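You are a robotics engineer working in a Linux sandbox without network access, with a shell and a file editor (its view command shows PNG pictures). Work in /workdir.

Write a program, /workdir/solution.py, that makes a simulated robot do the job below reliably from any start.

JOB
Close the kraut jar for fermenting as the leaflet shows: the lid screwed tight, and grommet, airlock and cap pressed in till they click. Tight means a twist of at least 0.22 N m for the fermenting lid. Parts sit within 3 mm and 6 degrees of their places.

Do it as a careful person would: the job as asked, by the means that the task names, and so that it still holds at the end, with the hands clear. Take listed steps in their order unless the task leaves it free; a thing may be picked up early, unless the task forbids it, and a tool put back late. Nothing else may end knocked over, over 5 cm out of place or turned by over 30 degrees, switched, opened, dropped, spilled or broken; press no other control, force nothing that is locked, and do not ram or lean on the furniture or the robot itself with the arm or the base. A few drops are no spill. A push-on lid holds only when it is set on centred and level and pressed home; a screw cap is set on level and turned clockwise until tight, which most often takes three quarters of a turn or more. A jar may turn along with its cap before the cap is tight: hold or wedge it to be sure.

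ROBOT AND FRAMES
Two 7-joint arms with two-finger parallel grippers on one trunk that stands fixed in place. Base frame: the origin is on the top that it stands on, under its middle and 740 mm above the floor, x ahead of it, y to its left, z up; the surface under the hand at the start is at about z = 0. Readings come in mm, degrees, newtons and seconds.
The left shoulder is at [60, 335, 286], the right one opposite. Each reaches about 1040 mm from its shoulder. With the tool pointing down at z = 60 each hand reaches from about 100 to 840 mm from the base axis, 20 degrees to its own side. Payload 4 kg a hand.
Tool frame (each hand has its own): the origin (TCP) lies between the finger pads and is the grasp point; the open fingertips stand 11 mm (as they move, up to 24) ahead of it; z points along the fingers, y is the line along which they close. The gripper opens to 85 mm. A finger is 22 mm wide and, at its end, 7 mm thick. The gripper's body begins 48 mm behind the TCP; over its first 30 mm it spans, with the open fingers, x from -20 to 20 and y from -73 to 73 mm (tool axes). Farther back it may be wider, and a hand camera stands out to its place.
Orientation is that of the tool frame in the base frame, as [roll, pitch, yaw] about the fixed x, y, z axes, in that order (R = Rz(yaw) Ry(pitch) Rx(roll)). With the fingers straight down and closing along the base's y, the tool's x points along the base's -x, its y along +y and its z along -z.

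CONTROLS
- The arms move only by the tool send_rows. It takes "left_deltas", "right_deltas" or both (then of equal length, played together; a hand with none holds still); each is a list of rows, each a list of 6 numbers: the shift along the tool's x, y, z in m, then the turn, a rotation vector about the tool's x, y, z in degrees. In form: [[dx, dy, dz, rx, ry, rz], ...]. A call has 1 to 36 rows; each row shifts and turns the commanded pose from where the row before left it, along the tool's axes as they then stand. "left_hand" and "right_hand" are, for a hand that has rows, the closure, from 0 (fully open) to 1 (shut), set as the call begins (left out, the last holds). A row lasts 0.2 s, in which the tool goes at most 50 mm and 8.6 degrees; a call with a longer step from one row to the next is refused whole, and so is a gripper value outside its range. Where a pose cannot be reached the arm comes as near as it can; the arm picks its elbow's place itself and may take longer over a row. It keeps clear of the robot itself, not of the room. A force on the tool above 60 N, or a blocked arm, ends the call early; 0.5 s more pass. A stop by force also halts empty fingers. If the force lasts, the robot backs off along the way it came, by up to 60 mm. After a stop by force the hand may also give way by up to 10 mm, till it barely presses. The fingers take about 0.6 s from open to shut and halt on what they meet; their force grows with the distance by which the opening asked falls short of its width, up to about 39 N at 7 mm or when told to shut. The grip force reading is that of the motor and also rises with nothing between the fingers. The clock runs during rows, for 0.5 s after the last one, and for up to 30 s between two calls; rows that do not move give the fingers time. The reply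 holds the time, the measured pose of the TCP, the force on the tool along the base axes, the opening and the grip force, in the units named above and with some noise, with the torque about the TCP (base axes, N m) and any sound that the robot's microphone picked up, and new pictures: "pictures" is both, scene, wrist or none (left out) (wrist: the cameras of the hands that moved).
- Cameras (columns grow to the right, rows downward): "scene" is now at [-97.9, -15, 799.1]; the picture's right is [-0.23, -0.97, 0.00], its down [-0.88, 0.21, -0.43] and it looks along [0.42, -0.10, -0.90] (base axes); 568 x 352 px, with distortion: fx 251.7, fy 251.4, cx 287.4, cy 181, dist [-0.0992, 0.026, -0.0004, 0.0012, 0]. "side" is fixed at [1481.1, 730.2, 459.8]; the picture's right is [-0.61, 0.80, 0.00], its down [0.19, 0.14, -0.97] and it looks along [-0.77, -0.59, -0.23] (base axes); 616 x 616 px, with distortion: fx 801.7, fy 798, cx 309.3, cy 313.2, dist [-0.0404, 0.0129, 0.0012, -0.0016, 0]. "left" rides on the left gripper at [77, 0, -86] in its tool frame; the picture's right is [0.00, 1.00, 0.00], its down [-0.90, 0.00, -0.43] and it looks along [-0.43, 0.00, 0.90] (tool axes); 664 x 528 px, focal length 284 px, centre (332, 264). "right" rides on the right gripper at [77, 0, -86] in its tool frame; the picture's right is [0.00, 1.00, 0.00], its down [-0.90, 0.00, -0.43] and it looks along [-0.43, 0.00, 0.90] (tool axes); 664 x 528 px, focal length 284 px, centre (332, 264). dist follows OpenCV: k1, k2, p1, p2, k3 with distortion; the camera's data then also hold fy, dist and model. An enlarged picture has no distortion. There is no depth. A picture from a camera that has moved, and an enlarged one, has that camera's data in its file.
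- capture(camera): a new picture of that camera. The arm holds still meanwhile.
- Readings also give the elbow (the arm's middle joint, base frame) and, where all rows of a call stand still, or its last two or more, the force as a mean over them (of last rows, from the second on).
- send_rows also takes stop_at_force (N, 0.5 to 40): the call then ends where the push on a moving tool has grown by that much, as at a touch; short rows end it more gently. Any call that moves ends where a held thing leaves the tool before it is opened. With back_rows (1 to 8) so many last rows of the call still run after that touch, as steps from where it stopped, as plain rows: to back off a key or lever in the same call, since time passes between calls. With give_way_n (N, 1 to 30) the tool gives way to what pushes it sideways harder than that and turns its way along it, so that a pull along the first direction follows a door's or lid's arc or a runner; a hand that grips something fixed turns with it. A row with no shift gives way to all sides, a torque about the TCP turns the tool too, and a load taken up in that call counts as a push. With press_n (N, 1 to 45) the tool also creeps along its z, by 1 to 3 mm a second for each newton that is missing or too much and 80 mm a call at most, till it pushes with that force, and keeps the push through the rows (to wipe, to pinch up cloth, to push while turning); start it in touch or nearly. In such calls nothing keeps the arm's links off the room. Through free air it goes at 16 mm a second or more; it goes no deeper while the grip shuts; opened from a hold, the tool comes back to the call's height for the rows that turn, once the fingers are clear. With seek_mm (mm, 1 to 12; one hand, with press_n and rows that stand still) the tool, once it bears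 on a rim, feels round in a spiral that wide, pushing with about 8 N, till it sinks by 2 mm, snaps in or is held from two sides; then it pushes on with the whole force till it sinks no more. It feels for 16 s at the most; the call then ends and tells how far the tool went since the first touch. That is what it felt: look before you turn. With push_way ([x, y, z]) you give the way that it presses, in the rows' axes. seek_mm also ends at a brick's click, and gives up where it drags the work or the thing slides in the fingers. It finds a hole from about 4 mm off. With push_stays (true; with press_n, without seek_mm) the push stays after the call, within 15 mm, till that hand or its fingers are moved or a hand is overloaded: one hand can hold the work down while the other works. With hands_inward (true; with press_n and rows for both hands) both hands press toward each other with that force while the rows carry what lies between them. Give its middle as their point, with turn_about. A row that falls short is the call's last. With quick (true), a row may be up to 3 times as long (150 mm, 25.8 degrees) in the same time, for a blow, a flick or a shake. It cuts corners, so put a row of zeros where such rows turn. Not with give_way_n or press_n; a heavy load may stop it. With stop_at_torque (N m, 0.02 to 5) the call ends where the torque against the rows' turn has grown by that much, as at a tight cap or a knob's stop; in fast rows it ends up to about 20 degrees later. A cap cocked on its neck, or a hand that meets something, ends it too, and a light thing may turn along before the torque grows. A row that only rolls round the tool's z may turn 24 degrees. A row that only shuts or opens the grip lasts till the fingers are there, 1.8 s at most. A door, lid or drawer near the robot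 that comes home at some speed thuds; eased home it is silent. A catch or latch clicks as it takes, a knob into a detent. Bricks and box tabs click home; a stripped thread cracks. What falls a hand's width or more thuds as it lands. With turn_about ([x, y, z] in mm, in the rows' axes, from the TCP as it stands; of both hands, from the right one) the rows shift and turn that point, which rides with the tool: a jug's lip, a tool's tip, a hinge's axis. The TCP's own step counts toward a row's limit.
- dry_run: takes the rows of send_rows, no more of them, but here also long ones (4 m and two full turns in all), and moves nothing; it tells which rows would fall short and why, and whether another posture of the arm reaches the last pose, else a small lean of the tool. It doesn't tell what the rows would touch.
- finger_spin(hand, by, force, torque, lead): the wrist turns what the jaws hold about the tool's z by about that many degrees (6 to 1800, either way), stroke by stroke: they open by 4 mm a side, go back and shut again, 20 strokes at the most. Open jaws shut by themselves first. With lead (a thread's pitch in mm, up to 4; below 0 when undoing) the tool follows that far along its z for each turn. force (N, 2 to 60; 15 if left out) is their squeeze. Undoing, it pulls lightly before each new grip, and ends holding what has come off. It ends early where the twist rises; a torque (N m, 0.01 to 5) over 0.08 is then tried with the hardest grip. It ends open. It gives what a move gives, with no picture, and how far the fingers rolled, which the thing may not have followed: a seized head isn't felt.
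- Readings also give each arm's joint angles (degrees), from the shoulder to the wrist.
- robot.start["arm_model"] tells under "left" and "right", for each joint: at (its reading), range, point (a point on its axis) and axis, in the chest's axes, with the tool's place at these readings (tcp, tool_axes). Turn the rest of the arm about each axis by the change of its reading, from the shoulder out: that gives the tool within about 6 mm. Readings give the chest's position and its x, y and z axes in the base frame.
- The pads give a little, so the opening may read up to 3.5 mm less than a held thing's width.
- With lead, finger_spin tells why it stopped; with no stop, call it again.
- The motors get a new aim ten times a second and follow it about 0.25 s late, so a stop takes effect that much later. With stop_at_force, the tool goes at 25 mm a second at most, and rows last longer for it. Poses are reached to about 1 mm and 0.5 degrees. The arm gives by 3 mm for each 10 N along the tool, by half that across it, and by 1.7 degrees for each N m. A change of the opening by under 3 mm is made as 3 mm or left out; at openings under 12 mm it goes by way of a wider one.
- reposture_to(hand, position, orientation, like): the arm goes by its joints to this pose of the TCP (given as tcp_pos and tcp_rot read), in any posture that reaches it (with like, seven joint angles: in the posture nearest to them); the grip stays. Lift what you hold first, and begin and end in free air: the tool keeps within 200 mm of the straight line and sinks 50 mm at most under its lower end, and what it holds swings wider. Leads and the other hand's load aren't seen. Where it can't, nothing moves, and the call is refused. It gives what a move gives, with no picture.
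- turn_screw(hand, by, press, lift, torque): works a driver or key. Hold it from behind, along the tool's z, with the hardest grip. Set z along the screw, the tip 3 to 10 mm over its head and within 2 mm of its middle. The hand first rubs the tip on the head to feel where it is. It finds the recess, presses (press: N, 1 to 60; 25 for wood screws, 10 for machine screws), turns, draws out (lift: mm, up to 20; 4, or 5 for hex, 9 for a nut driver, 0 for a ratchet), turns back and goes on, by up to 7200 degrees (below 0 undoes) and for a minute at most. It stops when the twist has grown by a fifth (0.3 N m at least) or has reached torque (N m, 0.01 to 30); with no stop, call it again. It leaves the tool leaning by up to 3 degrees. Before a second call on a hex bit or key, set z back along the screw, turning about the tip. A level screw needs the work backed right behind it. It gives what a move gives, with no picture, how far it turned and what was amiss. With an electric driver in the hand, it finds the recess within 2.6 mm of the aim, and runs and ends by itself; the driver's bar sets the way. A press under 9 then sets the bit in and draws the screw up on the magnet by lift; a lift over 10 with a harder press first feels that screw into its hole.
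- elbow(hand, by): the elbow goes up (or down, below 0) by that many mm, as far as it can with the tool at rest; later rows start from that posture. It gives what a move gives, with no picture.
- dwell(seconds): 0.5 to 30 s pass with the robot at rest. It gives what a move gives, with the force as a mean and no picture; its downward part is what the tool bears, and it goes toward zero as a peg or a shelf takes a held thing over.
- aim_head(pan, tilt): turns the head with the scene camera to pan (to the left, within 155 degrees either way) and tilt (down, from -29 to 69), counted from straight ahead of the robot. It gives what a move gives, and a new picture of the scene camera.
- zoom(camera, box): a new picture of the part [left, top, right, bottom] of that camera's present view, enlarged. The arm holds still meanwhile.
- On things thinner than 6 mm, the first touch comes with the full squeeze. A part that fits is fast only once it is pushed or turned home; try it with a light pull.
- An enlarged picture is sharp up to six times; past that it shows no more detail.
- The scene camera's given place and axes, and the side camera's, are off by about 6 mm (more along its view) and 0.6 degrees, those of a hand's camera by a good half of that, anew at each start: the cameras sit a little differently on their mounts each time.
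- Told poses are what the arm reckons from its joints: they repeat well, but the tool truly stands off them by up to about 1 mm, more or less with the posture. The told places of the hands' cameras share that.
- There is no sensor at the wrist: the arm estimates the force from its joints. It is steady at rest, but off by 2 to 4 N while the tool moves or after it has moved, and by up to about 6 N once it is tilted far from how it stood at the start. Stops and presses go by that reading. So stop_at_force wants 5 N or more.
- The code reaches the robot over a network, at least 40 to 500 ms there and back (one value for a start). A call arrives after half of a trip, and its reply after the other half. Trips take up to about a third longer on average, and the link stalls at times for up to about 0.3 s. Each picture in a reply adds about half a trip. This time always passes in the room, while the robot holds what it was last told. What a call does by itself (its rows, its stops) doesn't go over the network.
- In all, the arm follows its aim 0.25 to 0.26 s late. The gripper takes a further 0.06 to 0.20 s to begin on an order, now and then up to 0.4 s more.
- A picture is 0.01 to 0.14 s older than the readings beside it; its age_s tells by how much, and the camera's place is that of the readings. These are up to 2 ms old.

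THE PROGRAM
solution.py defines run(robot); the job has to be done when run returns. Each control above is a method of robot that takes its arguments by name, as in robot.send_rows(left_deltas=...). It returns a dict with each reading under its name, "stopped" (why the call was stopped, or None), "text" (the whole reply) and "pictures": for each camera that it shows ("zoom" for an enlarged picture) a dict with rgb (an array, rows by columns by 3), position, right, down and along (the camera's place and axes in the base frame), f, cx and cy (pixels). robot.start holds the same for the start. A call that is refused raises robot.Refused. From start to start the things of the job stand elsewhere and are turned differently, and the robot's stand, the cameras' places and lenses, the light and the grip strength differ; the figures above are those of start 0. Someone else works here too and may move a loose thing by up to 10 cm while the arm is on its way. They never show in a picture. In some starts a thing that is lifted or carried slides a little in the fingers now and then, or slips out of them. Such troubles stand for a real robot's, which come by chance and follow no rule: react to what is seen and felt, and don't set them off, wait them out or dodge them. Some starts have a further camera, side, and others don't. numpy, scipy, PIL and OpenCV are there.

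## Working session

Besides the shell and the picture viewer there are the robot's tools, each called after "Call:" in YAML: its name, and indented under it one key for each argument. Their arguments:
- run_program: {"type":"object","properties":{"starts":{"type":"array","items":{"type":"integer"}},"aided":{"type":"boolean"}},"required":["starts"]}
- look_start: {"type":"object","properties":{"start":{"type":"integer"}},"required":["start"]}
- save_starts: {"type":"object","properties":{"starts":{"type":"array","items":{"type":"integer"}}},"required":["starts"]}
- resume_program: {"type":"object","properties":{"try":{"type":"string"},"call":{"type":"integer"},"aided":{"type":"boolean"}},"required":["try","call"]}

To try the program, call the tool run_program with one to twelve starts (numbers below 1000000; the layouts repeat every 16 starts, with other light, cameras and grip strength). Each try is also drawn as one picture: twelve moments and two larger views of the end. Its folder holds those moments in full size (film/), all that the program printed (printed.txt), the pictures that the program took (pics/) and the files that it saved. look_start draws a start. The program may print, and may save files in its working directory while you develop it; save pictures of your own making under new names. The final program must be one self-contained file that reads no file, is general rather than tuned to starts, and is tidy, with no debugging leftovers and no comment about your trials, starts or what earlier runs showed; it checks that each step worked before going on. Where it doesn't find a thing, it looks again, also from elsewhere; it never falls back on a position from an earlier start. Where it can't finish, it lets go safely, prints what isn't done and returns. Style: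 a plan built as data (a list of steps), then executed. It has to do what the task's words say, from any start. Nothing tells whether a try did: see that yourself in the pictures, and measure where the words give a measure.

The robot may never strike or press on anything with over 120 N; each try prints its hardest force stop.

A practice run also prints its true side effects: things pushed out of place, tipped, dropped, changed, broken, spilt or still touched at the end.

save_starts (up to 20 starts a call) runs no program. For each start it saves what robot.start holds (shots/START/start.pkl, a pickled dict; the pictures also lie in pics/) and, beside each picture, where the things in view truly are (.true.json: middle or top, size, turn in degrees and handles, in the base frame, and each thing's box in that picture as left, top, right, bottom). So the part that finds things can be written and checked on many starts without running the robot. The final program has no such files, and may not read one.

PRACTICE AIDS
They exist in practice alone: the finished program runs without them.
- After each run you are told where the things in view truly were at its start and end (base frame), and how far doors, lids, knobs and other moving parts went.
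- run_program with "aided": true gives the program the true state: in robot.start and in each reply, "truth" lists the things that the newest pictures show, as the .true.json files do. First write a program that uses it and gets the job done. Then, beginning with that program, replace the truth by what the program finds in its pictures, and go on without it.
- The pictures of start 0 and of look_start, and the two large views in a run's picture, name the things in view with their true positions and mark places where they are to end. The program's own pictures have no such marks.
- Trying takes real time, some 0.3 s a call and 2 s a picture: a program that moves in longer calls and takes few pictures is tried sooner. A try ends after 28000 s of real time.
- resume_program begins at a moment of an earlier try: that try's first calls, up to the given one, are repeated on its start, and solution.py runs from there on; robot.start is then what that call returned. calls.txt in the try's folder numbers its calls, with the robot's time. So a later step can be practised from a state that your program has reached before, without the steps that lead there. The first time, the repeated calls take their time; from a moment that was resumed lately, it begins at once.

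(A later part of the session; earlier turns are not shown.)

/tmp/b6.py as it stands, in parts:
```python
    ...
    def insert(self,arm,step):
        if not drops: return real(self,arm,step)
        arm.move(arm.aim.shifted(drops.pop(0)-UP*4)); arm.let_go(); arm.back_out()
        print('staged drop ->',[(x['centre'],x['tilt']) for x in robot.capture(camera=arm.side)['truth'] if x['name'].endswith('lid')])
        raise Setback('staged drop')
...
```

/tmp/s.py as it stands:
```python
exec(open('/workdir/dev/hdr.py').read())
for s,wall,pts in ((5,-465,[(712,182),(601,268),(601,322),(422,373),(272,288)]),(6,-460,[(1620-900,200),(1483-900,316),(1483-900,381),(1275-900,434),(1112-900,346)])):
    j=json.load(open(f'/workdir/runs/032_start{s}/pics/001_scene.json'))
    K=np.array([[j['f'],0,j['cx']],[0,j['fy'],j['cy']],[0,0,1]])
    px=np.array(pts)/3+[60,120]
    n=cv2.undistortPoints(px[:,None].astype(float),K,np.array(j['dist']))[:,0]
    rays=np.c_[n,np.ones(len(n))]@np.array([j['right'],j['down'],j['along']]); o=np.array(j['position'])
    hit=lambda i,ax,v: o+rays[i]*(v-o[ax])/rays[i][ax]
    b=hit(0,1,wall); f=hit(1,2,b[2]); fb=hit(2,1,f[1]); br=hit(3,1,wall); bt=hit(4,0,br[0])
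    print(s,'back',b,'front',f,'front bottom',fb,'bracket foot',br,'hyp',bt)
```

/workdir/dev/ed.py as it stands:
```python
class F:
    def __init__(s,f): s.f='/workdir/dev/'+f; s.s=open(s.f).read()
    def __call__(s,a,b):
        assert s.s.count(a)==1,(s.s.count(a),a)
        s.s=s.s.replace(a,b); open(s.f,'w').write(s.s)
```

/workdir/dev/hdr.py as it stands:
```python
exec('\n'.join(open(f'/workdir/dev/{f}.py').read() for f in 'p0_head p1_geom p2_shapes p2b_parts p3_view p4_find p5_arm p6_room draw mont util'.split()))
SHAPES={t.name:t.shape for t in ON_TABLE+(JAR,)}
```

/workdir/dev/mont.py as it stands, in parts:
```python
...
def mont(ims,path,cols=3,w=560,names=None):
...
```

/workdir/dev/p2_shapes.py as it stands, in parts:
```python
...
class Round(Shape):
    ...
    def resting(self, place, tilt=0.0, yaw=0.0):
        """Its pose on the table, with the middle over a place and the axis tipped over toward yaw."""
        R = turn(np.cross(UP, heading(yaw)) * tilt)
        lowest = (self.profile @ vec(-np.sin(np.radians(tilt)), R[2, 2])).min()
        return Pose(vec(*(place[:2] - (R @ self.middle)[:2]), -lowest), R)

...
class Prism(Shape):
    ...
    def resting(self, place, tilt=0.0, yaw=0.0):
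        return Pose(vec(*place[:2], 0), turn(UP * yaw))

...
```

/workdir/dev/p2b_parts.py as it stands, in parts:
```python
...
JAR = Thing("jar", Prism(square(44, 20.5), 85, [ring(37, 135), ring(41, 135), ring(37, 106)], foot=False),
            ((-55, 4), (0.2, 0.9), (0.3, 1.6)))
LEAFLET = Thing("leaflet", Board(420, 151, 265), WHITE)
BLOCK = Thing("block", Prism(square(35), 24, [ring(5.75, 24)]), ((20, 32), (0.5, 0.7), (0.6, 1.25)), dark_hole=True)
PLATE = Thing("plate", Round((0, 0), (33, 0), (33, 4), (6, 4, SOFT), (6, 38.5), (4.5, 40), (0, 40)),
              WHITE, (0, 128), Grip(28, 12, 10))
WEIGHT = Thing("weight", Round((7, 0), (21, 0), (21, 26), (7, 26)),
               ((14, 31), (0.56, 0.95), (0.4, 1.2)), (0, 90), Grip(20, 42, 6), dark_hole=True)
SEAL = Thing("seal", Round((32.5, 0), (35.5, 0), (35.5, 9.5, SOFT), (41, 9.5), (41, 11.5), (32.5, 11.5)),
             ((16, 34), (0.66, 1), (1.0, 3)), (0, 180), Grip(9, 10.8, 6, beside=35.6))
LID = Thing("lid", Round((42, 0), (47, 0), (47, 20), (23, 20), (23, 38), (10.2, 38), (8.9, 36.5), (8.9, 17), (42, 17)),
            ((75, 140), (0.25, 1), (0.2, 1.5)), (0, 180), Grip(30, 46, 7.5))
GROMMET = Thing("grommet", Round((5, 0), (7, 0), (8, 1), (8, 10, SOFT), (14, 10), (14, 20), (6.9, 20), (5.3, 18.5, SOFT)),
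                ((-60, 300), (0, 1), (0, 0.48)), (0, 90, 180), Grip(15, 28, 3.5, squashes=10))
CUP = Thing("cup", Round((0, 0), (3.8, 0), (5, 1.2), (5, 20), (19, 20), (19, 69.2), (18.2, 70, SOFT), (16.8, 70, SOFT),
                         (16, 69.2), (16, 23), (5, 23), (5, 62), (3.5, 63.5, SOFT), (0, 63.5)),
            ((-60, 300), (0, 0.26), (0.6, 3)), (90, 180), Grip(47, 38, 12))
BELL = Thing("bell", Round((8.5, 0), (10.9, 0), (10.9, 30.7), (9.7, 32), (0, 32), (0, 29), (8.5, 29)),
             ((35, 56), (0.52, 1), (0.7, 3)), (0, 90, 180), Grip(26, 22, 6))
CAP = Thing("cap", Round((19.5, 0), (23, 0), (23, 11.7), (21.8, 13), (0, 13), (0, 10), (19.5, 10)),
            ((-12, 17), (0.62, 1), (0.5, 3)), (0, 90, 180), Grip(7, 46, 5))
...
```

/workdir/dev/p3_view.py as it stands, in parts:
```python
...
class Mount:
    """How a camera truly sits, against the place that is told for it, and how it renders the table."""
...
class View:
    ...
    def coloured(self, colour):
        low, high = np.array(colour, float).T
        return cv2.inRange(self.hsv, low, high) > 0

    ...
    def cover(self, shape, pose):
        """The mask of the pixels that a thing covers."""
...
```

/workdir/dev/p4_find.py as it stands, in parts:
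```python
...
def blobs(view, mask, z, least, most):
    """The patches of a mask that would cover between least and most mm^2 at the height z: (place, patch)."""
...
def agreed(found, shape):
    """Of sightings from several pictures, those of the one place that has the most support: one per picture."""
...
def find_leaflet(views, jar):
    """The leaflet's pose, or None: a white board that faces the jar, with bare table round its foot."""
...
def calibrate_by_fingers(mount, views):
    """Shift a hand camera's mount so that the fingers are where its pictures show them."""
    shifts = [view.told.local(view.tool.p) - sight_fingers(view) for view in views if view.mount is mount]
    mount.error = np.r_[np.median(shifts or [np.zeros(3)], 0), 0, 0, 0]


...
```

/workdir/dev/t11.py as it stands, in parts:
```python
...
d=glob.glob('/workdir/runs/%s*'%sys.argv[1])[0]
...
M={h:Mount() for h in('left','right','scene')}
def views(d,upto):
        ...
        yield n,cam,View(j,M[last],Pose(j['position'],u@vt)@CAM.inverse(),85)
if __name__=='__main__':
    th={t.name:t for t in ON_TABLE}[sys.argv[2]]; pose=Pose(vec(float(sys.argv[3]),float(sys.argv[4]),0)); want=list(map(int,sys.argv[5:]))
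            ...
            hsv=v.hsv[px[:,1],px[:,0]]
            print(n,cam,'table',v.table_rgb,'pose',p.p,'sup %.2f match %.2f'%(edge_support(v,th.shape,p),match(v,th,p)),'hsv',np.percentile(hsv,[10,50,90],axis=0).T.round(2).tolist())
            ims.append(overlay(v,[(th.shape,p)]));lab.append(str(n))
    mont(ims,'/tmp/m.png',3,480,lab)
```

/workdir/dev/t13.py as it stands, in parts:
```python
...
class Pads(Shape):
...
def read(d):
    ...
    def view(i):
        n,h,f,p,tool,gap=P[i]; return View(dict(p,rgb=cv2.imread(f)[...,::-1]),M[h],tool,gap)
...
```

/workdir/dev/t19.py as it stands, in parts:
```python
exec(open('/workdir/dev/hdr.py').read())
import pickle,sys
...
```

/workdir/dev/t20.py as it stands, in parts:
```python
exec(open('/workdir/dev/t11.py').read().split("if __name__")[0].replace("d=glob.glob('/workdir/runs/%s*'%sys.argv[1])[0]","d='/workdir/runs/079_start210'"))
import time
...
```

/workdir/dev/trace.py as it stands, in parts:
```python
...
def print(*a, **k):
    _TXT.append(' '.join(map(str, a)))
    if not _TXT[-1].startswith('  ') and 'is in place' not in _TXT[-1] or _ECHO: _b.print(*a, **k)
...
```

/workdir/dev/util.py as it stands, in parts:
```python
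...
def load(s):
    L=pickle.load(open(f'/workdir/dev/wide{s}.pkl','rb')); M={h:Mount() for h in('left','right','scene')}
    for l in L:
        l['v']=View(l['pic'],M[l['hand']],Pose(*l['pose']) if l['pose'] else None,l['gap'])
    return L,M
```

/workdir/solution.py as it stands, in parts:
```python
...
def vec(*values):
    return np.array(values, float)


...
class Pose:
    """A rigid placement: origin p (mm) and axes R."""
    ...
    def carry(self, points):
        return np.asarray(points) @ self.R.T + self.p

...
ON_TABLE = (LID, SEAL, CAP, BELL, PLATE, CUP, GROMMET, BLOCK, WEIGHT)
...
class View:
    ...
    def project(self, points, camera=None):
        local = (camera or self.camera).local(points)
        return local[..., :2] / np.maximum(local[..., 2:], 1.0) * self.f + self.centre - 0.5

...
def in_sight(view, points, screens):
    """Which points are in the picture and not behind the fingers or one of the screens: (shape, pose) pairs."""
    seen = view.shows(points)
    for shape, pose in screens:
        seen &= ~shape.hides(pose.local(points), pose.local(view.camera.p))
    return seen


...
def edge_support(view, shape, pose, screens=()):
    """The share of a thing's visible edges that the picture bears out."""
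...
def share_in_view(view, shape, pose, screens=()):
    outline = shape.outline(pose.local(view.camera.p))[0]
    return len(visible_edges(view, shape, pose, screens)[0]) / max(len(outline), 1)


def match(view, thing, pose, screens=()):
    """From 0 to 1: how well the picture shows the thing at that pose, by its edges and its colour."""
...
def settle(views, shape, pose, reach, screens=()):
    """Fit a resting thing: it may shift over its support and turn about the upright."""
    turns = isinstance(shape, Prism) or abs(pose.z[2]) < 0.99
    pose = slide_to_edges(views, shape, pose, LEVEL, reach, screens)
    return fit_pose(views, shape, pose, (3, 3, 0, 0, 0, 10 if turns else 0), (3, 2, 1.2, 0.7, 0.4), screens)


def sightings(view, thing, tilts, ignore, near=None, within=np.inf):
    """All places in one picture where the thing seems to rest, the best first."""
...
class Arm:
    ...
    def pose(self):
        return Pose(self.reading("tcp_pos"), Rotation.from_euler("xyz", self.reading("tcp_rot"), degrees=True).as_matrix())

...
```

```bash
cd /workdir; grep -n -i -E "truth|pickle|probe|staged" solution.py | cut -c1-140; cat > dev/t21.py <<'E'
"""t21.py RUN part x y : per picture, colour and match of a resting part at its true place"""
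exec(open('/workdir/dev/t11.py').read().split("if __name__")[0])
th={t.name:t for t in ON_TABLE}[sys.argv[2]]; pose=Pose(vec(float(sys.argv[3]),float(sys.argv[4]),0))
ims=[];lab=[]
for n,cam,v in views(d,int(sys.argv[5]) if len(sys.argv)>5 else 999):
    if share_in_view(v,th.shape,pose)<0.6: continue
    p=settle([v],th.shape,pose,10)
    skin=p.carry(th.shape.skin); px=v.project(skin[in_sight(v,skin,[(th.shape,p)])]).round().astype(int)
    hsv=v.hsv[px[:,1],px[:,0]]
    S=sightings(v,th,th.tilts[:1],np.zeros(v.rgb.shape[:2],bool),near=pose.p,within=40)
    print(n,cam,'table',v.table_rgb.round(),'sup %.2f match %.2f'%(edge_support(v,th.shape,p),match(v,th,p)),'hsv',np.percentile(hsv,[10,50,90],axis=0).T.round(2).astype(float).round(2).tolist(),'found',[round(s.score,2) for s in S])
    ims.append(v.rgb);lab.append(str(n))
mont(ims[::max(1,len(ims)//6)][:6],'/tmp/m.png',3,480,lab[::max(1,len(ims)//6)][:6])
E
python dev/t21.py 086_start222 seal 565 182
```

```text
185:        probes = points[:, None] + way[:, None] * np.arange(0.9, np.hypot(2 * self.radius, self.height), 1.4)[:, None]
186:        rows = np.clip(np.round(probes[..., 2] * self.GRID).astype(int) + 4, 0, self.section.shape[0] - 1)
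187:        columns = np.round(np.hypot(probes[..., 0], probes[..., 1]) * self.GRID).astype(int)
766:        for probes in (inner, outer):
767:            points = probes @ axes + (grid * [1, 1, 0])[:, None]
0 left table [200. 160. 125.] sup 0.98 match 0.05 hsv [[22.87, 25.46, 26.81], [0.52, 0.61, 0.89], [0.66, 1.15, 1.26]] found []
0 right table [181. 153. 125.] sup 0.98 match 0.11 hsv [[17.54, 22.96, 24.14], [0.52, 0.63, 0.97], [0.49, 1.22, 1.31]] found []
22 right table [177. 150. 119.] sup 0.96 match 0.05 hsv [[18.21, 22.74, 24.22], [0.5, 0.64, 0.95], [0.57, 1.14, 1.3]] found []
25 right table [175. 147. 114.] sup 1.00 match 0.08 hsv [[19.12, 22.18, 24.15], [0.53, 0.63, 0.98], [0.57, 1.22, 1.34]] found []
31 right table [161. 136. 108.] sup 0.99 match 0.23 hsv [[18.21, 22.97, 24.43], [0.53, 0.63, 0.95], [0.57, 1.2, 1.3]] found []
36 left table [200. 162. 128.] sup 0.99 match 0.03 hsv [[19.13, 24.09, 25.41], [0.5, 0.61, 0.95], [0.61, 1.14, 1.25]] found []
39 left table [190. 154. 122.] sup 0.90 match 0.00 hsv [[18.96, 23.22, 24.78], [0.52, 0.65, 0.96], [0.46, 1.05, 1.28]] found []
42 left table [196. 158. 122.] sup 0.99 match 0.00 hsv [[19.92, 23.16, 24.72], [0.49, 0.62, 0.97], [0.6, 1.16, 1.29]] found []
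51 left table [185. 149. 115.] sup 0.92 match 0.00 hsv [[18.29, 21.42, 23.67], [0.45, 0.6, 0.99], [0.48, 1.18, 1.33]] found []
55 left table [193. 157. 126.] sup 0.94 match 0.07 hsv [[16.0, 22.53, 24.0], [0.51, 0.66, 0.99], [0.43, 1.11, 1.27]] found []
61 right table [173. 147. 117.] sup 0.96 match 0.00 hsv [[16.82, 21.63, 22.95], [0.49, 0.63, 0.99], [0.48, 1.23, 1.33]] found []
69 right table [169. 143. 114.] sup 0.99 match 0.19 hsv [[16.07, 22.37, 23.53], [0.54, 0.65, 0.99], [0.46, 1.23, 1.32]] found []
109 right table [176. 149. 117.] sup 0.98 match 0.24 hsv [[18.67, 22.55, 24.02], [0.53, 0.64, 0.98], [0.52, 1.2, 1.33]] found []
113 right table [156. 130.  99.] sup 1.00 match 0.22 hsv [[19.21, 21.9, 24.0], [0.52, 0.63, 0.98], [0.58, 1.26, 1.4]] found []
172 right table [182. 154. 120.] sup 0.96 match 0.00 hsv [[19.46, 21.76, 23.31], [0.5, 0.62, 0.99], [0.58, 1.25, 1.34]] found []
174 right table [169. 144. 116.] sup 0.96 match 0.01 hsv [[17.23, 22.52, 24.14], [0.51, 0.63, 0.97], [0.47, 1.19, 1.28]] found []
184 left table [181. 144. 108.] sup 0.99 match 0.07 hsv [[20.33, 22.29, 24.23], [0.5, 0.61, 0.98], [0.62, 1.21, 1.39]] found []
187 left table [188. 152. 120.] sup 0.98 match 0.10 hsv [[21.32, 23.08, 25.29], [0.52, 0.62, 0.91], [0.64, 1.16, 1.31]] found []
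189 left table [189. 151. 116.] sup 0.99 match 0.14 hsv [[21.89, 23.13, 25.17], [0.59, 0.64, 0.95], [0.61, 1.13, 1.33]] found []
193 right table [164. 138. 107.] sup 0.99 match 0.25 hsv [[19.61, 22.18, 23.92], [0.54, 0.65, 0.99], [0.64, 1.21, 1.34]] found []
195 right table [179. 151. 119.] sup 0.97 match 0.36 hsv [[20.1, 22.72, 24.11], [0.53, 0.68, 0.96], [0.59, 1.15, 1.3]] found []
202 left table [196. 161. 130.] sup 0.96 match 0.10 hsv [[17.86, 22.51, 24.06], [0.57, 0.73, 0.99], [0.42, 0.98, 1.26]] found []
210 left table [201. 162. 125.] sup 0.98 match 0.07 hsv [[20.81, 24.48, 25.99], [0.51, 0.61, 0.93], [0.6, 1.14, 1.26]] found []
212 left table [161. 128.  96.] sup 0.98 match 0.18 hsv [[21.3, 22.73, 25.1], [0.52, 0.64, 0.91], [0.76, 1.2, 1.37]] found []
214 left table [194. 154. 116.] sup 0.96 match 0.27 hsv [[23.59, 24.78, 26.23], [0.5, 0.62, 0.79], [0.86, 1.17, 1.31]] found []
231 right table [173. 147. 115.] sup 0.97 match 0.39 hsv [[17.83, 22.48, 23.85], [0.55, 0.66, 0.99], [0.52, 1.25, 1.36]] found []
239 right table [190. 166. 139.] sup 0.86 match 0.02 hsv [[17.13, 21.7, 23.25], [0.51, 0.64, 0.99], [0.44, 1.08, 1.26]] found []
258 left table [191. 154. 121.] sup 0.98 match 0.42 hsv [[21.71, 22.98, 25.69], [0.55, 0.66, 0.97], [0.58, 1.15, 1.3]] found []
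261 left table [205. 164. 126.] sup 0.94 match 0.13 hsv [[23.02, 26.01, 26.94], [0.54, 0.65, 0.92], [0.66, 1.12, 1.22]] found []
268 right table [184. 155. 120.] sup 0.98 match 0.40 hsv [[21.14, 22.77, 24.28], [0.55, 0.66, 0.95], [0.62, 1.2, 1.33]] found []
270 right table [162. 137. 108.] sup 0.96 match 0.46 hsv [[19.62, 22.91, 24.61], [0.54, 0.66, 0.96], [0.62, 1.18, 1.3]] found []
285 left table [191. 152. 116.] sup 0.93 match 0.25 hsv [[18.48, 23.94, 25.21], [0.54, 0.66, 0.97], [0.57, 1.18, 1.29]] found []
294 right table [168. 143. 113.] sup 0.98 match 0.25 hsv [[19.68, 22.5, 24.33], [0.53, 0.67, 0.98], [0.57, 1.18, 1.31]] found []
298 right table [166. 141. 113.] sup 0.82 match 0.20 hsv [[18.39, 22.94, 24.44], [0.5, 0.65, 0.95], [0.59, 1.14, 1.28]] found []
```

View /tmp/m.png

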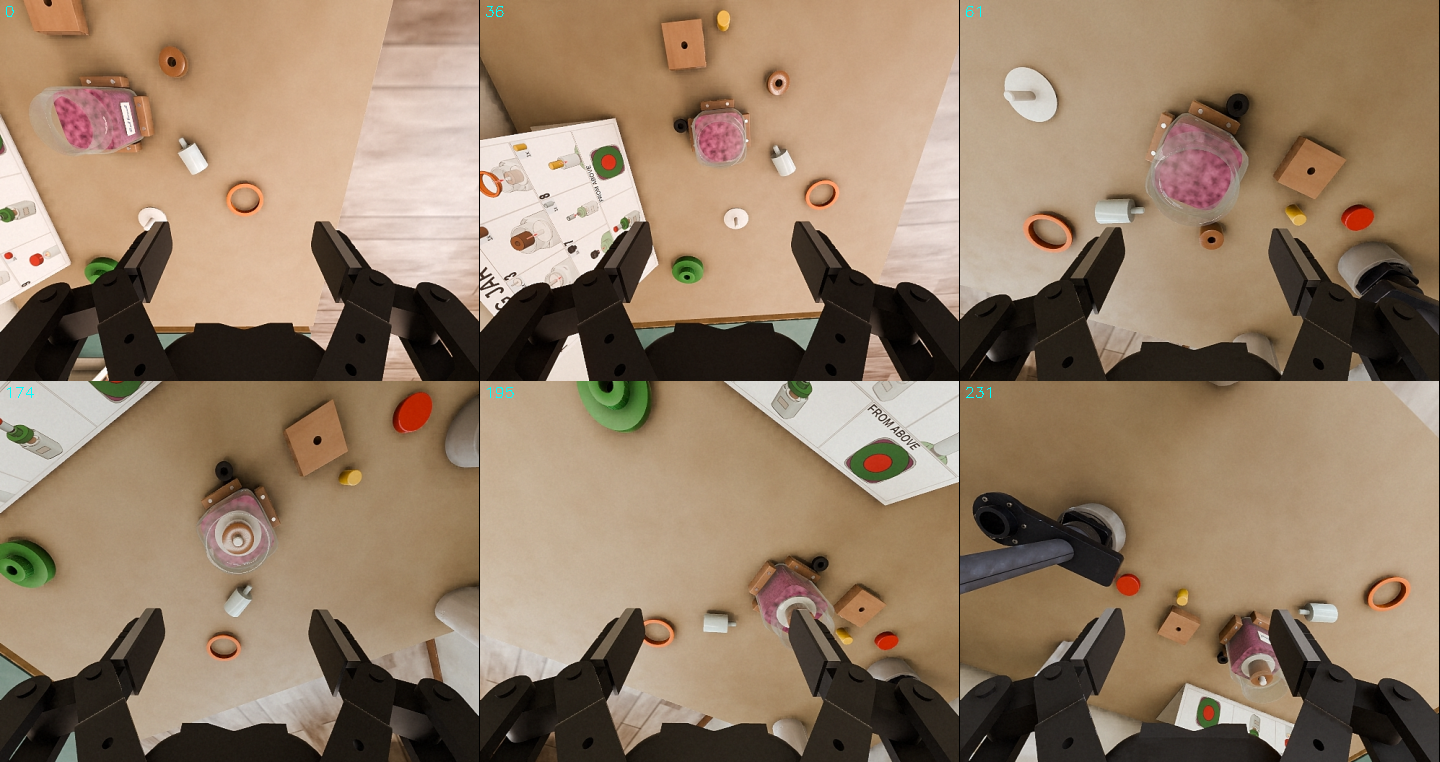

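```bash
cd /workdir; ls runs | wc -l; ls -d runs/*/pics | wc -l; du -sh runs; ls shots | tr '\n' ' '; cat dev/hdr.py; python -c "
import json;j=json.load(open('shots/14/pics/000_scene.true.json'));print(j if isinstance(j,dict) else j[:2])" | cut -c1-900; for d in runs/035_start100 runs/058_start150 runs/086_start222; do ls $d/pics/*.png | wc -l; done
```

```text
250
237
8.5G	runs
0 1 10 11 12 13 14 15 2 3 4 5 500002 500003 500004 500005 500006 500007 500009 500013 500014 500018 500019 500020 500021 500022 500036 500037 500038 500052 500068 500084 6 7 8 9 exec('\n'.join(open(f'/workdir/dev/{f}.py').read() for f in 'p0_head p1_geom p2_shapes p2b_parts p3_view p4_find p5_arm p6_room draw mont util'.split()))
SHAPES={t.name:t.shape for t in ON_TABLE+(JAR,)}
{'time_s': 0.0, 'things': [{'name': 'stemmed press plate', 'centre': [620.0, -36.0, 20.0], 'size': [66.0, 66.0, 40.0], 'yaw': 2.0, 'tilt': 0, 'foot_top_z': [0.0, 40.0], 'box': [305, 113, 322, 129]}, {'name': 'stoneware weight', 'centre': [304.0, 61.0, 13.0], 'size': [43.0, 43.0, 26.0], 'yaw': 65.0, 'tilt': 0, 'foot_top_z': [0.0, 26.0], 'box': [272, 186, 286, 202]}, {'name': 'lip seal', 'centre': [565.0, 182.0, 6.0], 'size': [83.0, 83.0, 12.0], 'yaw': 5.0, 'tilt': 0, 'foot_top_z': [0.0, 12.0], 'box': [241, 120, 264, 138]}, {'name': 'airlock bell', 'centre': [198.0, -37.0, 16.0], 'size': [22.0, 22.0, 32.0], 'yaw': 165.0, 'tilt': 0, 'foot_top_z': [0.0, 32.0], 'box': [306, 223, 313, 233]}, {'name': 'fermenting lid', 'centre': [787.0, -192.0, 19.0], 'size': [95.0, 95.0, 38.0], 'yaw': 149.0, 'tilt': 0, 'foot_top_z': [0.0, 38.0], 'box': [341, 82, 365, 101]}, {'name': 'rubber grommet', 'centre':
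11
87
89
```

```bash
cd /workdir && cat > dev/t22.py <<'E'
"""collect HSV samples of every part at its true place in the survey pictures of all runs -> /tmp/hsv_K.pkl"""
import sys; K=int(sys.argv[1]); sys.argv[1]='086_start222'
exec(open('/workdir/dev/t11.py').read().split("if __name__")[0])
import pickle,re
cv2.setNumThreads(1)
NAME={'plate':PLATE,'weight':WEIGHT,'seal':SEAL,'bell':BELL,'lid':LID,'grommet':GROMMET,'cup':CUP,'cap':CAP,'block':BLOCK}
def truth(n):
    T={}
    for f in glob.glob('/workdir/shots/%d/pics/*.true.json'%(n%16)):
        for x in json.load(open(f))['things']:
            th=NAME.get(x['name'].split()[-1])
            if th: T[th]=th.shape.resting(vec(*x['centre'][:2],0),th.tilts[0],x['yaw']-(114.6 if th is CUP else 0))
    return T
def survey_runs():
    R={}
    for r in sorted(glob.glob('/workdir/runs/*')):
        fs=sorted(glob.glob(r+'/pics/*.png'))
        if len(fs)>60 and int(r.split('/')[-1][:3])>=44 and any(int(f.split('/')[-1][:3])<25 and '/000_' not in f for f in fs): R[int(r.split('start')[-1])]=r
    return R
if __name__=='__main__':
    out=[]
    for n,r in sorted(survey_runs().items())[K::2]:
        for m in M.values(): m.table_rgb=None; m.error=np.zeros(6)
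        T=truth(n); zooms=0
        for i,cam,v in views(r,999):
            zooms+=cam=='zoom'
            if zooms>=6: break
            if cam=='zoom' or i==0: continue
            for th,pose in T.items():
                if share_in_view(v,th.shape,pose)<0.9: continue
                p=settle([v],th.shape,pose,9); sup=edge_support(v,th.shape,p)
                skin=p.carry(th.shape.skin); px=v.project(skin[in_sight(v,skin,[(th.shape,p)])]).round().astype(int)
                if sup>0.7 and len(px)>10: out.append((n,i,th.name,sup,v.hsv[px[:,1],px[:,0]][::1+len(px)//200].astype(np.float16)))
        print(n,end=' ',flush=True)
    pickle.dump(out,open('/tmp/hsv_%d.pkl'%K,'wb'))
E
export OMP_NUM_THREADS=1 OPENBLAS_NUM_THREADS=1; (timeout 570 python dev/t22.py 0 > /tmp/o0 2>&1 &) ; time timeout 570 python dev/t22.py 1 > /tmp/o1 2>&1; sleep 8; tail -c 600 /tmp/o0; echo; tail -c 600 /tmp/o1; ls -la /tmp/hsv_*
```

```text
98 115 117 119 121 123 125 127 129 131 133 135 137 139 141 143 145 147 149 151 153 155 157 159 161 163 165 167 169 171 173 175 177 179 181 183 185 187 189 191 193 195 197 199 201 203 205 207 209 211 213 215 217 219 221 223 225 227 229 231 233 
104 116 118 120 122 124 126 128 130 132 134 136 138 140 142 144 146 148 150 152 154 156 158 160 162 164 166 168 170 172 174 176 178 180 182 184 186 188 190 192 194 196 198 200 202 204 206 208 210 212 214 216 218 220 222 224 226 228 230 232 -rw-r--r-- 1 agent agent 4565613 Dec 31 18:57 /tmp/hsv_0.pkl
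-rw-r--r-- 1 agent agent 4228731 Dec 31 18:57 /tmp/hsv_1.pkl
real	3m10.790s
user	3m0.286s
sys	0m2.080s
```

```bash
cd /workdir && cat > dev/t23.py <<'E'
exec(open('/workdir/dev/hdr.py').read())
import pickle,collections
D=pickle.load(open('/tmp/hsv_0.pkl','rb'))+pickle.load(open('/tmp/hsv_1.pkl','rb'))
by=collections.defaultdict(lambda:collections.defaultdict(list))
for n,i,name,sup,h in D: by[name][n].append(h.astype(np.float32))
def share(h,c):
    lo,hi=np.array(c,float).T; return ((h>=lo)&(h<=hi)).all(1).mean()
def report(name,c):
    rows=[]
    for n,hs in by[name].items():
        s=sorted((share(h,c) for h in hs),reverse=True); rows.append((round(float(np.median(s)),2),n,len(s),np.median(np.vstack(hs),0).astype(float).round(2).tolist()))
    rows.sort(); print(name,c,'runs',len(rows),'median share pct 5/50: %.2f %.2f'%tuple(np.percentile([r[0] for r in rows],[5,50])))
    for r in rows[:5]: print('     ',r)
if __name__=='__main__':
    for th in ON_TABLE:
        report(th.name,th.colour)
        med=np.array([np.median(np.vstack(hs),0) for hs in by[th.name].values()]); print('   run medians min/50/max',np.percentile(med,[0,50,100],axis=0).T.round(2).tolist())
E
python dev/t23.py
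```

```text
lid ((75, 140), (0.25, 1), (0.2, 1.5)) runs 121 median share pct 5/50: 0.81 0.88
      (0.78, 223, 2, [95.19, 0.46, 0.76])
      (0.79, 145, 11, [93.5, 0.48, 0.74])
      (0.79, 177, 11, [99.75, 0.45, 0.76])
      (0.8, 191, 4, [95.94, 0.46, 0.77])
      (0.8, 207, 2, [90.5, 0.46, 0.77])
   run medians min/50/max [[86.69, 101.38, 109.06], [0.43, 0.62, 0.69], [0.51, 0.68, 0.82]]
seal ((16, 34), (0.66, 1), (1.0, 3)) runs 121 median share pct 5/50: 0.41 0.65
      (0.06, 222, 9, [22.66, 0.63, 1.17])
      (0.14, 159, 13, [22.62, 0.64, 1.18])
      (0.34, 197, 13, [23.11, 0.69, 1.22])
      (0.35, 142, 7, [23.04, 0.7, 1.23])
      (0.38, 166, 11, [23.36, 0.71, 1.19])
   run medians min/50/max [[22.62, 26.95, 28.66], [0.63, 0.9, 0.94], [1.07, 1.24, 1.36]]
cap ((-12, 17), (0.62, 1), (0.5, 3)) runs 121 median share pct 5/50: 0.83 0.89
      (0.72, 172, 11, [13.39, 0.8, 1.1])
      (0.77, 128, 5, [12.45, 0.95, 1.06])
      (0.78, 207, 9, [13.66, 0.92, 0.95])
      (0.82, 157, 5, [11.55, 0.92, 1.11])
      (0.82, 159, 14, [12.84, 0.94, 0.97])
   run medians min/50/max [[6.78, 10.42, 13.66], [0.8, 0.97, 0.99], [0.87, 1.03, 1.17]]
bell ((35, 56), (0.52, 1), (0.7, 3)) runs 116 median share pct 5/50: 0.44 0.75
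      (0.28, 159, 16, [35.36, 0.56, 0.99])
      (0.3, 171, 9, [36.34, 0.58, 1.01])
      (0.4, 123, 11, [36.47, 0.61, 1.0])
      (0.4, 219, 12, [36.88, 0.67, 0.98])
      (0.41, 207, 15, [36.53, 0.62, 0.99])
   run medians min/50/max [[35.36, 39.8, 44.62], [0.56, 0.75, 0.93], [0.87, 1.04, 1.28]]
plate ((-60, 300), (0, 0.22), (0.85, 3)) runs 121 median share pct 5/50: 0.73 0.89
      (0.64, 159, 15, [33.41, 0.19, 1.17])
      (0.67, 144, 2, [32.12, 0.16, 1.25])
      (0.69, 128, 2, [34.72, 0.15, 1.23])
      (0.69, 196, 9, [34.09, 0.16, 1.25])
      (0.7, 222, 10, [37.62, 0.16, 1.21])
   run medians min/50/max [[20.92, 29.42, 236.12], [0.04, 0.08, 0.19], [1.13, 1.32, 1.5]]
cup ((-60, 300), (0, 0.26), (0.6, 3)) runs 113 median share pct 5/50: 0.76 0.92
      (0.7, 159, 11, [41.66, 0.17, 0.99])
      (0.72, 128, 10, [43.09, 0.16, 0.98])
      (0.73, 144, 10, [41.34, 0.16, 0.99])
      (0.73, 222, 12, [42.14, 0.18, 1.06])
      (0.74, 207, 11, [46.34, 0.1, 1.01])
   run medians min/50/max [[37.47, 60.56, 208.25], [0.06, 0.09, 0.18], [0.94, 1.06, 1.26]]
grommet ((-60, 300), (0, 1), (0, 0.48)) runs 121 median share pct 5/50: 0.83 0.95
      (0.75, 115, 10, [28.92, 0.4, 0.29])
      (0.77, 172, 8, [29.23, 0.46, 0.32])
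      (0.8, 131, 14, [29.98, 0.43, 0.29])
      (0.8, 233, 11, [28.36, 0.41, 0.26])
      (0.81, 156, 13, [27.48, 0.34, 0.28])
   run medians min/50/max [[22.55, 29.38, 34.5], [0.33, 0.5, 0.63], [0.1, 0.19, 0.32]]
block ((20, 32), (0.5, 0.7), (0.6, 1.25)) runs 121 median share pct 5/50: 1.00 1.00
      (0.98, 172, 11, [27.34, 0.56, 1.03])
      (1.0, 98, 11, [27.0, 0.57, 1.01])
      (1.0, 104, 12, [27.34, 0.58, 1.03])
      (1.0, 115, 8, [27.05, 0.54, 1.08])
      (1.0, 116, 11, [27.19, 0.58, 0.99])
   run medians min/50/max [[26.17, 27.3, 28.02], [0.54, 0.58, 0.61], [0.94, 1.02, 1.1]]
weight ((14, 31), (0.56, 0.95), (0.4, 1.2)) runs 121 median share pct 5/50: 0.20 0.35
      (0.18, 131, 6, [26.74, 0.52, 0.76])
      (0.18, 155, 7, [26.72, 0.58, 0.74])
      (0.18, 163, 7, [26.12, 0.56, 0.7])
      (0.19, 132, 12, [26.7, 0.54, 0.73])
      (0.19, 187, 9, [26.97, 0.57, 0.78])
   run medians min/50/max [[25.72, 26.89, 28.66], [0.52, 0.59, 0.74], [0.64, 0.75, 0.84]]
```

```bash
cd /workdir && python - <<'E'
import sys; sys.path.insert(0,'dev')
from ed import F
f=F('p3_view.py')
f("""    def coloured(self, colour):
        low, high = np.array(colour, float).T
        return cv2.inRange(self.hsv, low, high) > 0
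""","""    def coloured(self, colour, slack=0.0):
        low, high = np.array(colour, float).T
        return cv2.inRange(self.hsv, low - slack, high + slack) > 0
""")
f("""TABLE_RGB = vec(165, 135, 100)
""","""TABLE_RGB = vec(165, 135, 100)
GLARE = vec(2, 0.1, 0)  # how far strong light may take a colour out of its ranges
""")
f=F('p4_find.py')
f("share = view.coloured(thing.colour)[pixels","share = view.coloured(thing.colour, GLARE)[pixels")
f("""    plan = np.pi * shape.radius ** 2
    mask = cv2.morphologyEx((view.coloured(thing.colour) & ~ignore).astype(np.uint8), cv2.MORPH_OPEN, np.ones((2, 2)))
    found = blobs(view, mask, shape.height / 2, 0.12 * plan, 2 * plan + 4 * shape.radius * shape.height)[:6]
""","""    plan, found = np.pi * shape.radius ** 2, []
    for slack, count in ((0.0, 6), (GLARE, 4)):
        mask = (view.coloured(thing.colour, slack) & ~ignore).astype(np.uint8)
        patches = blobs(view, cv2.morphologyEx(mask, cv2.MORPH_OPEN, np.ones((2, 2))), shape.height / 2,
                        0.12 * plan, 2 * plan + 4 * shape.radius * shape.height)
        found += [(place, patch) for place, patch in patches
                  if all(np.linalg.norm(place - known) > 8 for known, _ in found)][:count]
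""")
E
cat > dev/t24.py <<'E'
"""t24.py K PARTSDIR TAG : offline survey detection on all recorded runs"""
import sys; _A=list(sys.argv)
src=open('/workdir/dev/t22.py').read().split("if __name__=='__main__':")[0]
exec(src)
for f in ('p2b_parts','p3_view','p4_find'): exec(open('%s/%s.py'%(_A[2],f)).read())
NAME={t.name:t for t in ON_TABLE}; M={h:Mount() for h in('left','right','scene')}
import time
out={}
for n,r in sorted(survey_runs().items())[K::2]:
    if len(_A)>4 and n not in eval(_A[4]): continue
    for m in M.values(): m.table_rgb=None; m.error=np.zeros(6)
    T=truth(n); zooms=0; wide=[]; t0=time.time()
    for i,cam,v in views(r,999):
        zooms+=cam=='zoom'
        if zooms>=6: break
        if cam!='zoom' and i>0: wide.append(v)
    wide=wide[2:]
    for h in('left','right'): calibrate_by_fingers(M[h],wide)
    J=[x for f in glob.glob('/workdir/shots/%d/pics/*.true.json'%(n%16)) for x in json.load(open(f))['things']]
    jar=Pose(vec(*[x for x in J if x['name'].endswith('jar')][0]['centre'][:2],0))
    where={JAR:jar}; lf=find_leaflet(wide,jar.p)
    if lf is not None: where[LEAFLET]=lf
    def accounted(view,thing):
        mask=np.zeros(view.rgb.shape[:2],np.uint8)
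        for o,p in where.items():
            if o is not thing: mask|=cv2.dilate(view.cover(o.shape,p).astype(np.uint8),np.ones((5,5) if o is LEAFLET else (1,1)))
        return mask>0
    row={}
    for th in ON_TABLE:
        found=[s for v in wide for s in sightings(v,th,th.tilts[:1],accounted(v,th))]
        g=agreed(found,th.shape); mid=T[th].carry(th.shape.middle) if th in T else None
        near=lambda s:mid is not None and np.linalg.norm(s.pose.carry(th.shape.middle)-mid)<15
        right=bool(g) and near(max(g,key=lambda s:s.score)); bad=agreed([s for s in found if not near(s)],th.shape)
        if len(g)>=3: where[th]=max(g,key=lambda s:s.score).pose
        row[th.name]=(len(g),right,len(bad),round(sum((s.score-.45)**2 for s in g),2),round(sum((s.score-.45)**2 for s in bad),2),mid is not None)
    out[n]=row; print(n,'%.0fs'%(time.time()-t0),{k:v for k,v in row.items() if not(v[0]>=3 and v[1])},flush=True)
    pickle.dump(out,open('/tmp/surv_%s_%d.pkl'%(_A[3],K),'wb'))
E
export OMP_NUM_THREADS=1 OPENBLAS_NUM_THREADS=1
(python dev/t24.py 0 dev/good086 old "(222,159,171,123)" &  python dev/t24.py 1 dev/good086 old "(222,159,171,123)"; wait); echo NEW; (python dev/t24.py 0 dev new "(222,159,171,123)" &  python dev/t24.py 1 dev new "(222,159,171,123)"; wait); python -c "
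import pickle
for t in('old','new'):
  for k in(0,1):
    for n,r in pickle.load(open('/tmp/surv_%s_%d.pkl'%(t,k),'rb')).items(): print(t,n,{a:b[:5] for a,b in r.items() if a in('seal','bell','plate','weight')})"
```

```text
222 36s {'seal': (0, False, 0, 0, 0, True)}
123 40s {}
159 34s {'seal': (0, False, 0, 0, 0, True)}
171 41s {}
NEW
222 50s {}
123 54s {}
159 50s {}
171 46s {}
old 123 {'seal': (14, np.True_, 0, 1.91, 0), 'bell': (9, np.True_, 0, 1.12, 0), 'plate': (10, np.True_, 0, 1.28, 0), 'weight': (10, np.True_, 4, 0.94, 0.09)}
old 159 {'seal': (0, False, 0, 0, 0), 'bell': (7, np.True_, 0, 1.19, 0), 'plate': (14, np.True_, 1, 1.6, 0.0), 'weight': (14, np.True_, 6, 1.63, 0.34)}
old 171 {'seal': (14, np.True_, 0, 1.65, 0), 'bell': (9, np.True_, 0, 0.47, 0), 'plate': (10, np.True_, 0, 1.26, 0), 'weight': (10, np.True_, 7, 0.87, 0.1)}
old 222 {'seal': (0, False, 0, 0, 0), 'bell': (13, np.True_, 0, 2.03, 0), 'plate': (11, np.True_, 0, 1.54, 0), 'weight': (14, np.True_, 4, 2.54, 0.1)}
new 123 {'seal': (14, np.True_, 0, 1.91, 0), 'bell': (12, np.True_, 0, 1.75, 0), 'plate': (10, np.True_, 1, 1.28, 0.01), 'weight': (10, np.True_, 4, 1.16, 0.13)}
new 159 {'seal': (14, np.True_, 0, 4.05, 0), 'bell': (13, np.True_, 0, 2.23, 0), 'plate': (14, np.True_, 1, 1.6, 0.0), 'weight': (14, np.True_, 13, 1.9, 1.02)}
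new 171 {'seal': (14, np.True_, 0, 1.65, 0), 'bell': (12, np.True_, 0, 1.25, 0), 'plate': (10, np.True_, 0, 1.26, 0), 'weight': (10, np.True_, 7, 1.11, 0.17)}
new 222 {'seal': (8, np.True_, 0, 1.65, 0), 'bell': (13, np.True_, 0, 2.03, 0), 'plate': (11, np.True_, 0, 1.54, 0), 'weight': (14, np.True_, 7, 2.54, 0.13)}
```

```bash
cd /workdir && sed 's/^        if len(g)>=3: where\[th\]=.*/&\n        if th is WEIGHT: print("true",mid,"bad",[(s.pose.p.round(),round(s.score,2)) for s in bad]); mont([overlay(s.view,[(th.shape,s.pose)]) for s in sorted(bad,key=lambda s:-s.score)[:4]],"\/tmp\/m.png",2,664,list("abcd"))/' dev/t24.py > /tmp/t24b.py && for k in 0 1; do python /tmp/t24b.py $k dev dbg "(159,)"; done
```

```text
true [460.  66.  13.] bad [(array([ 350., -212.,    0.]), 0.82), (array([ 356., -206.,    0.]), 0.54), (array([ 349., -215.,    0.]), 0.54), (array([ 349., -208.,    0.]), 0.65), (array([ 351., -209.,    0.]), 0.67), (array([ 356., -208.,    0.]), 0.7), (array([ 351., -201.,    0.]), 0.71), (array([ 351., -214.,    0.]), 0.71), (array([ 353., -210.,    0.]), 0.75), (array([ 351., -209.,    0.]), 0.76), (array([ 347., -212.,    0.]), 0.78), (array([ 351., -213.,    0.]), 0.82), (array([ 349., -210.,    0.]), 0.84)]
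159 51s {}
```

View /tmp/m.png

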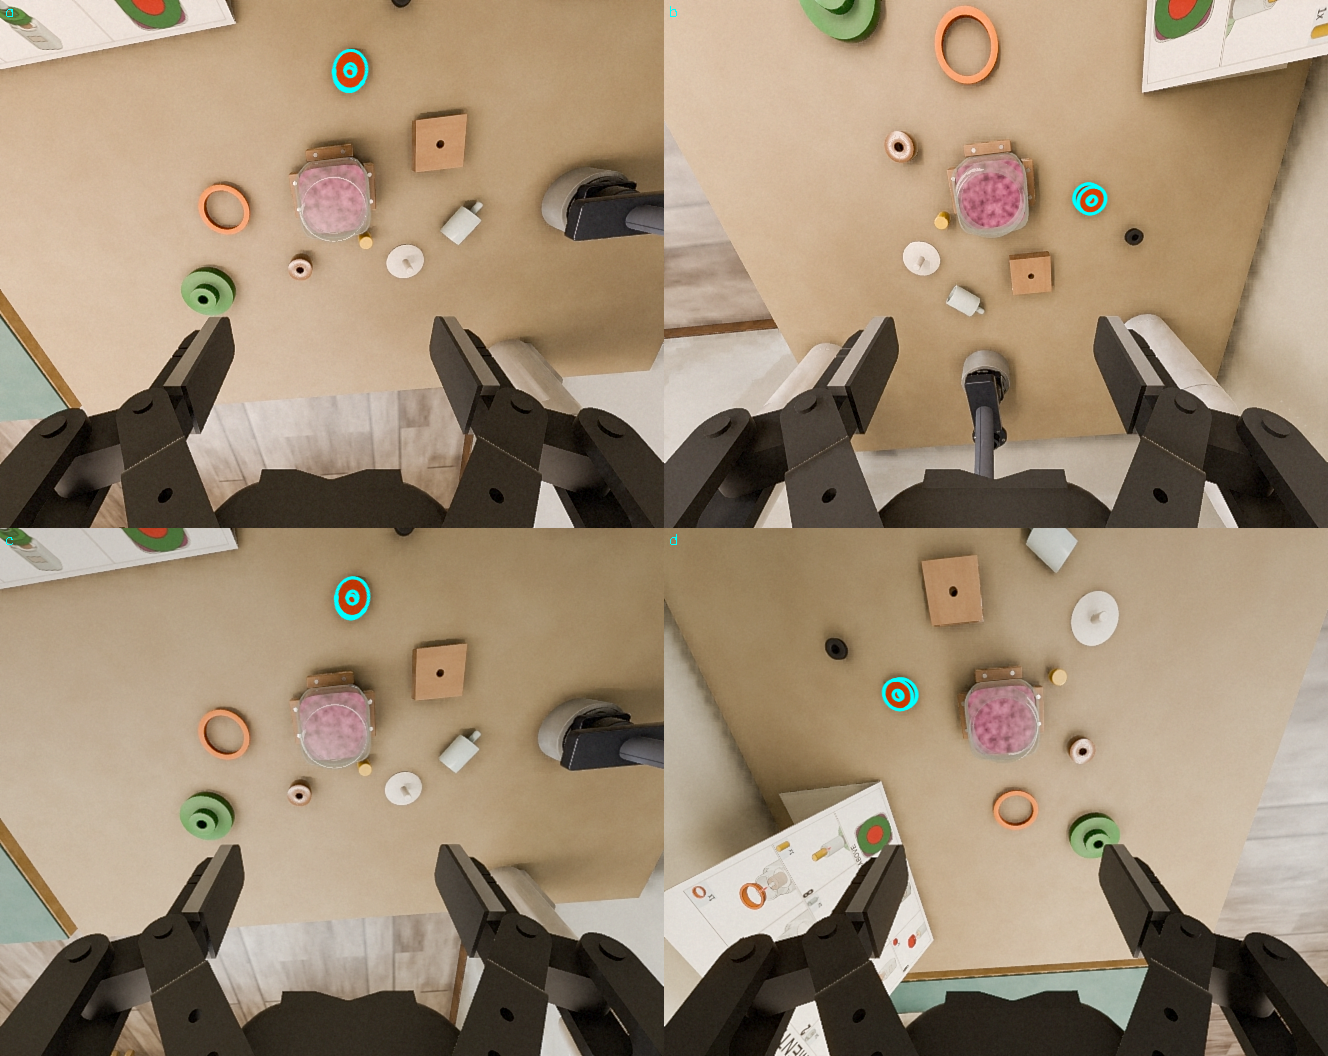

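```bash
cd /workdir && python - <<'E'
src=open('/workdir/dev/t23.py').read().split("if __name__")[0]; exec(src)
for lo in (14,18,20,21):
    report('weight',((lo,31),(0.56,0.95),(0.4,1.2)))
    s=[np.median([share(h,((lo-2,33),(0.46,1.05),(0.4,1.2))) for h in hs]) for hs in by['cap'].values()]; print('   cap in wide weight range: max %.2f'%max(s))
E
python - <<'E'
import sys; sys.path.insert(0,'/workdir/dev')
from ed import F
F('p2b_parts.py')("((14, 31), (0.56, 0.95), (0.4, 1.2))","((20, 31), (0.56, 0.95), (0.4, 1.2))")
E
```

```text
weight ((14, 31), (0.56, 0.95), (0.4, 1.2)) runs 121 median share pct 5/50: 0.20 0.35
      (0.18, 131, 6, [26.74, 0.52, 0.76])
      (0.18, 155, 7, [26.72, 0.58, 0.74])
      (0.18, 163, 7, [26.12, 0.56, 0.7])
      (0.19, 132, 12, [26.7, 0.54, 0.73])
      (0.19, 187, 9, [26.97, 0.57, 0.78])
   cap in wide weight range: max 0.82
weight ((18, 31), (0.56, 0.95), (0.4, 1.2)) runs 121 median share pct 5/50: 0.20 0.35
      (0.18, 131, 6, [26.74, 0.52, 0.76])
      (0.18, 155, 7, [26.72, 0.58, 0.74])
      (0.18, 163, 7, [26.12, 0.56, 0.7])
      (0.19, 132, 12, [26.7, 0.54, 0.73])
      (0.19, 187, 9, [26.97, 0.57, 0.78])
   cap in wide weight range: max 0.33
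weight ((20, 31), (0.56, 0.95), (0.4, 1.2)) runs 121 median share pct 5/50: 0.20 0.35
      (0.18, 131, 6, [26.74, 0.52, 0.76])
      (0.18, 155, 7, [26.72, 0.58, 0.74])
      (0.18, 163, 7, [26.12, 0.56, 0.7])
      (0.19, 132, 12, [26.7, 0.54, 0.73])
      (0.19, 187, 9, [26.97, 0.57, 0.78])
   cap in wide weight range: max 0.19
weight ((21, 31), (0.56, 0.95), (0.4, 1.2)) runs 121 median share pct 5/50: 0.20 0.35
      (0.18, 131, 6, [26.74, 0.52, 0.76])
      (0.18, 155, 7, [26.72, 0.58, 0.74])
      (0.18, 163, 7, [26.12, 0.56, 0.7])
      (0.19, 132, 12, [26.7, 0.54, 0.73])
      (0.19, 187, 9, [26.97, 0.57, 0.78])
   cap in wide weight range: max 0.15
```

```bash
cd /workdir && export OMP_NUM_THREADS=1 OPENBLAS_NUM_THREADS=1; mkdir -p /tmp/new && cp dev/p[0-8]*.py /tmp/new/; python dev/t24.py 0 /tmp/new new > /tmp/n0 2>&1 & python dev/t24.py 1 /tmp/new new > /tmp/n1 2>&1; wait
```

```text
Still running in the background as job /tmp/bash_jobs.1000/60663b2a3733 (pid 19750).
```

```bash
wc -l /tmp/n0 /tmp/n1; grep -v '{}' /tmp/n0 /tmp/n1 | cut -c1-220
```

```text
 24 /tmp/n0
 24 /tmp/n1
 48 total
/tmp/n1:118 51s {'plate': (1, np.False_, 1, 0.01, 0.01, True)}
```

```bash
cd /workdir; while [ ! -f /tmp/bash_jobs.1000/60663b2a3733/rc ]; do sleep 10; done; wc -l /tmp/n0 /tmp/n1; grep -v '{}' /tmp/n0 /tmp/n1 | cut -c1-220; python - <<'E'
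import pickle,numpy as np
R={}
for k in(0,1): R.update(pickle.load(open('/tmp/surv_new_%d.pkl'%k,'rb')))
for name in next(iter(R.values())):
    rows=[(r[name],n) for n,r in R.items()]
    print(name,'fewest views',sorted((v[0],n) for v,n in rows)[:4],'| worst false/true',[(round(v[4]/max(v[3],.01),2),v[2],n) for v,n in sorted(rows,key=lambda x:-x[0][4]/max(x[0][3],.01))[:3]])
E
```

```text
  61 /tmp/n0
  60 /tmp/n1
 121 total
/tmp/n0:163 57s {'cup': (8, np.False_, 5, 1.4, 0.57, True)}
/tmp/n0:165 48s {'grommet': (2, np.True_, 2, 0.42, 0.05, True)}
/tmp/n0:229 48s {'grommet': (2, np.True_, 1, 0.07, 0.01, True)}
/tmp/n1:118 51s {'plate': (1, np.False_, 1, 0.01, 0.01, True)}
lid fewest views [(3, 98), (3, 162), (3, 194), (3, 226)] | worst false/true [(0.0, 0, 98), (0.0, 0, 115), (0.0, 0, 117)]
seal fewest views [(8, 104), (8, 216), (8, 222), (8, 232)] | worst false/true [(0.0, 1, 124), (0.0, 0, 98), (0.0, 0, 115)]
cap fewest views [(5, 217), (6, 185), (7, 121), (7, 137)] | worst false/true [(0.01, 2, 204), (0.01, 2, 214), (0.0, 0, 98)]
bell fewest views [(8, 138), (8, 182), (8, 198), (8, 214)] | worst false/true [(0.11, 1, 214), (0.1, 1, 230), (0.06, 1, 179)]
plate fewest views [(1, 118), (3, 208), (4, 128), (4, 144)] | worst false/true [(1.0, 1, 118), (0.02, 1, 178), (0.02, 1, 131)]
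cup fewest views [(3, 130), (4, 98), (4, 146), (4, 194)] | worst false/true [(0.65, 13, 126), (0.65, 14, 142), (0.64, 13, 158)]
grommet fewest views [(2, 165), (2, 229), (3, 117), (3, 206)] | worst false/true [(0.27, 4, 197), (0.22, 2, 174), (0.17, 6, 213)]
block fewest views [(12, 117), (12, 149), (12, 213), (12, 229)] | worst false/true [(0.02, 1, 178), (0.01, 1, 134), (0.01, 3, 184)]
weight fewest views [(9, 129), (9, 145), (9, 153), (9, 155)] | worst false/true [(0.22, 7, 226), (0.22, 7, 210), (0.21, 12, 178)]
```

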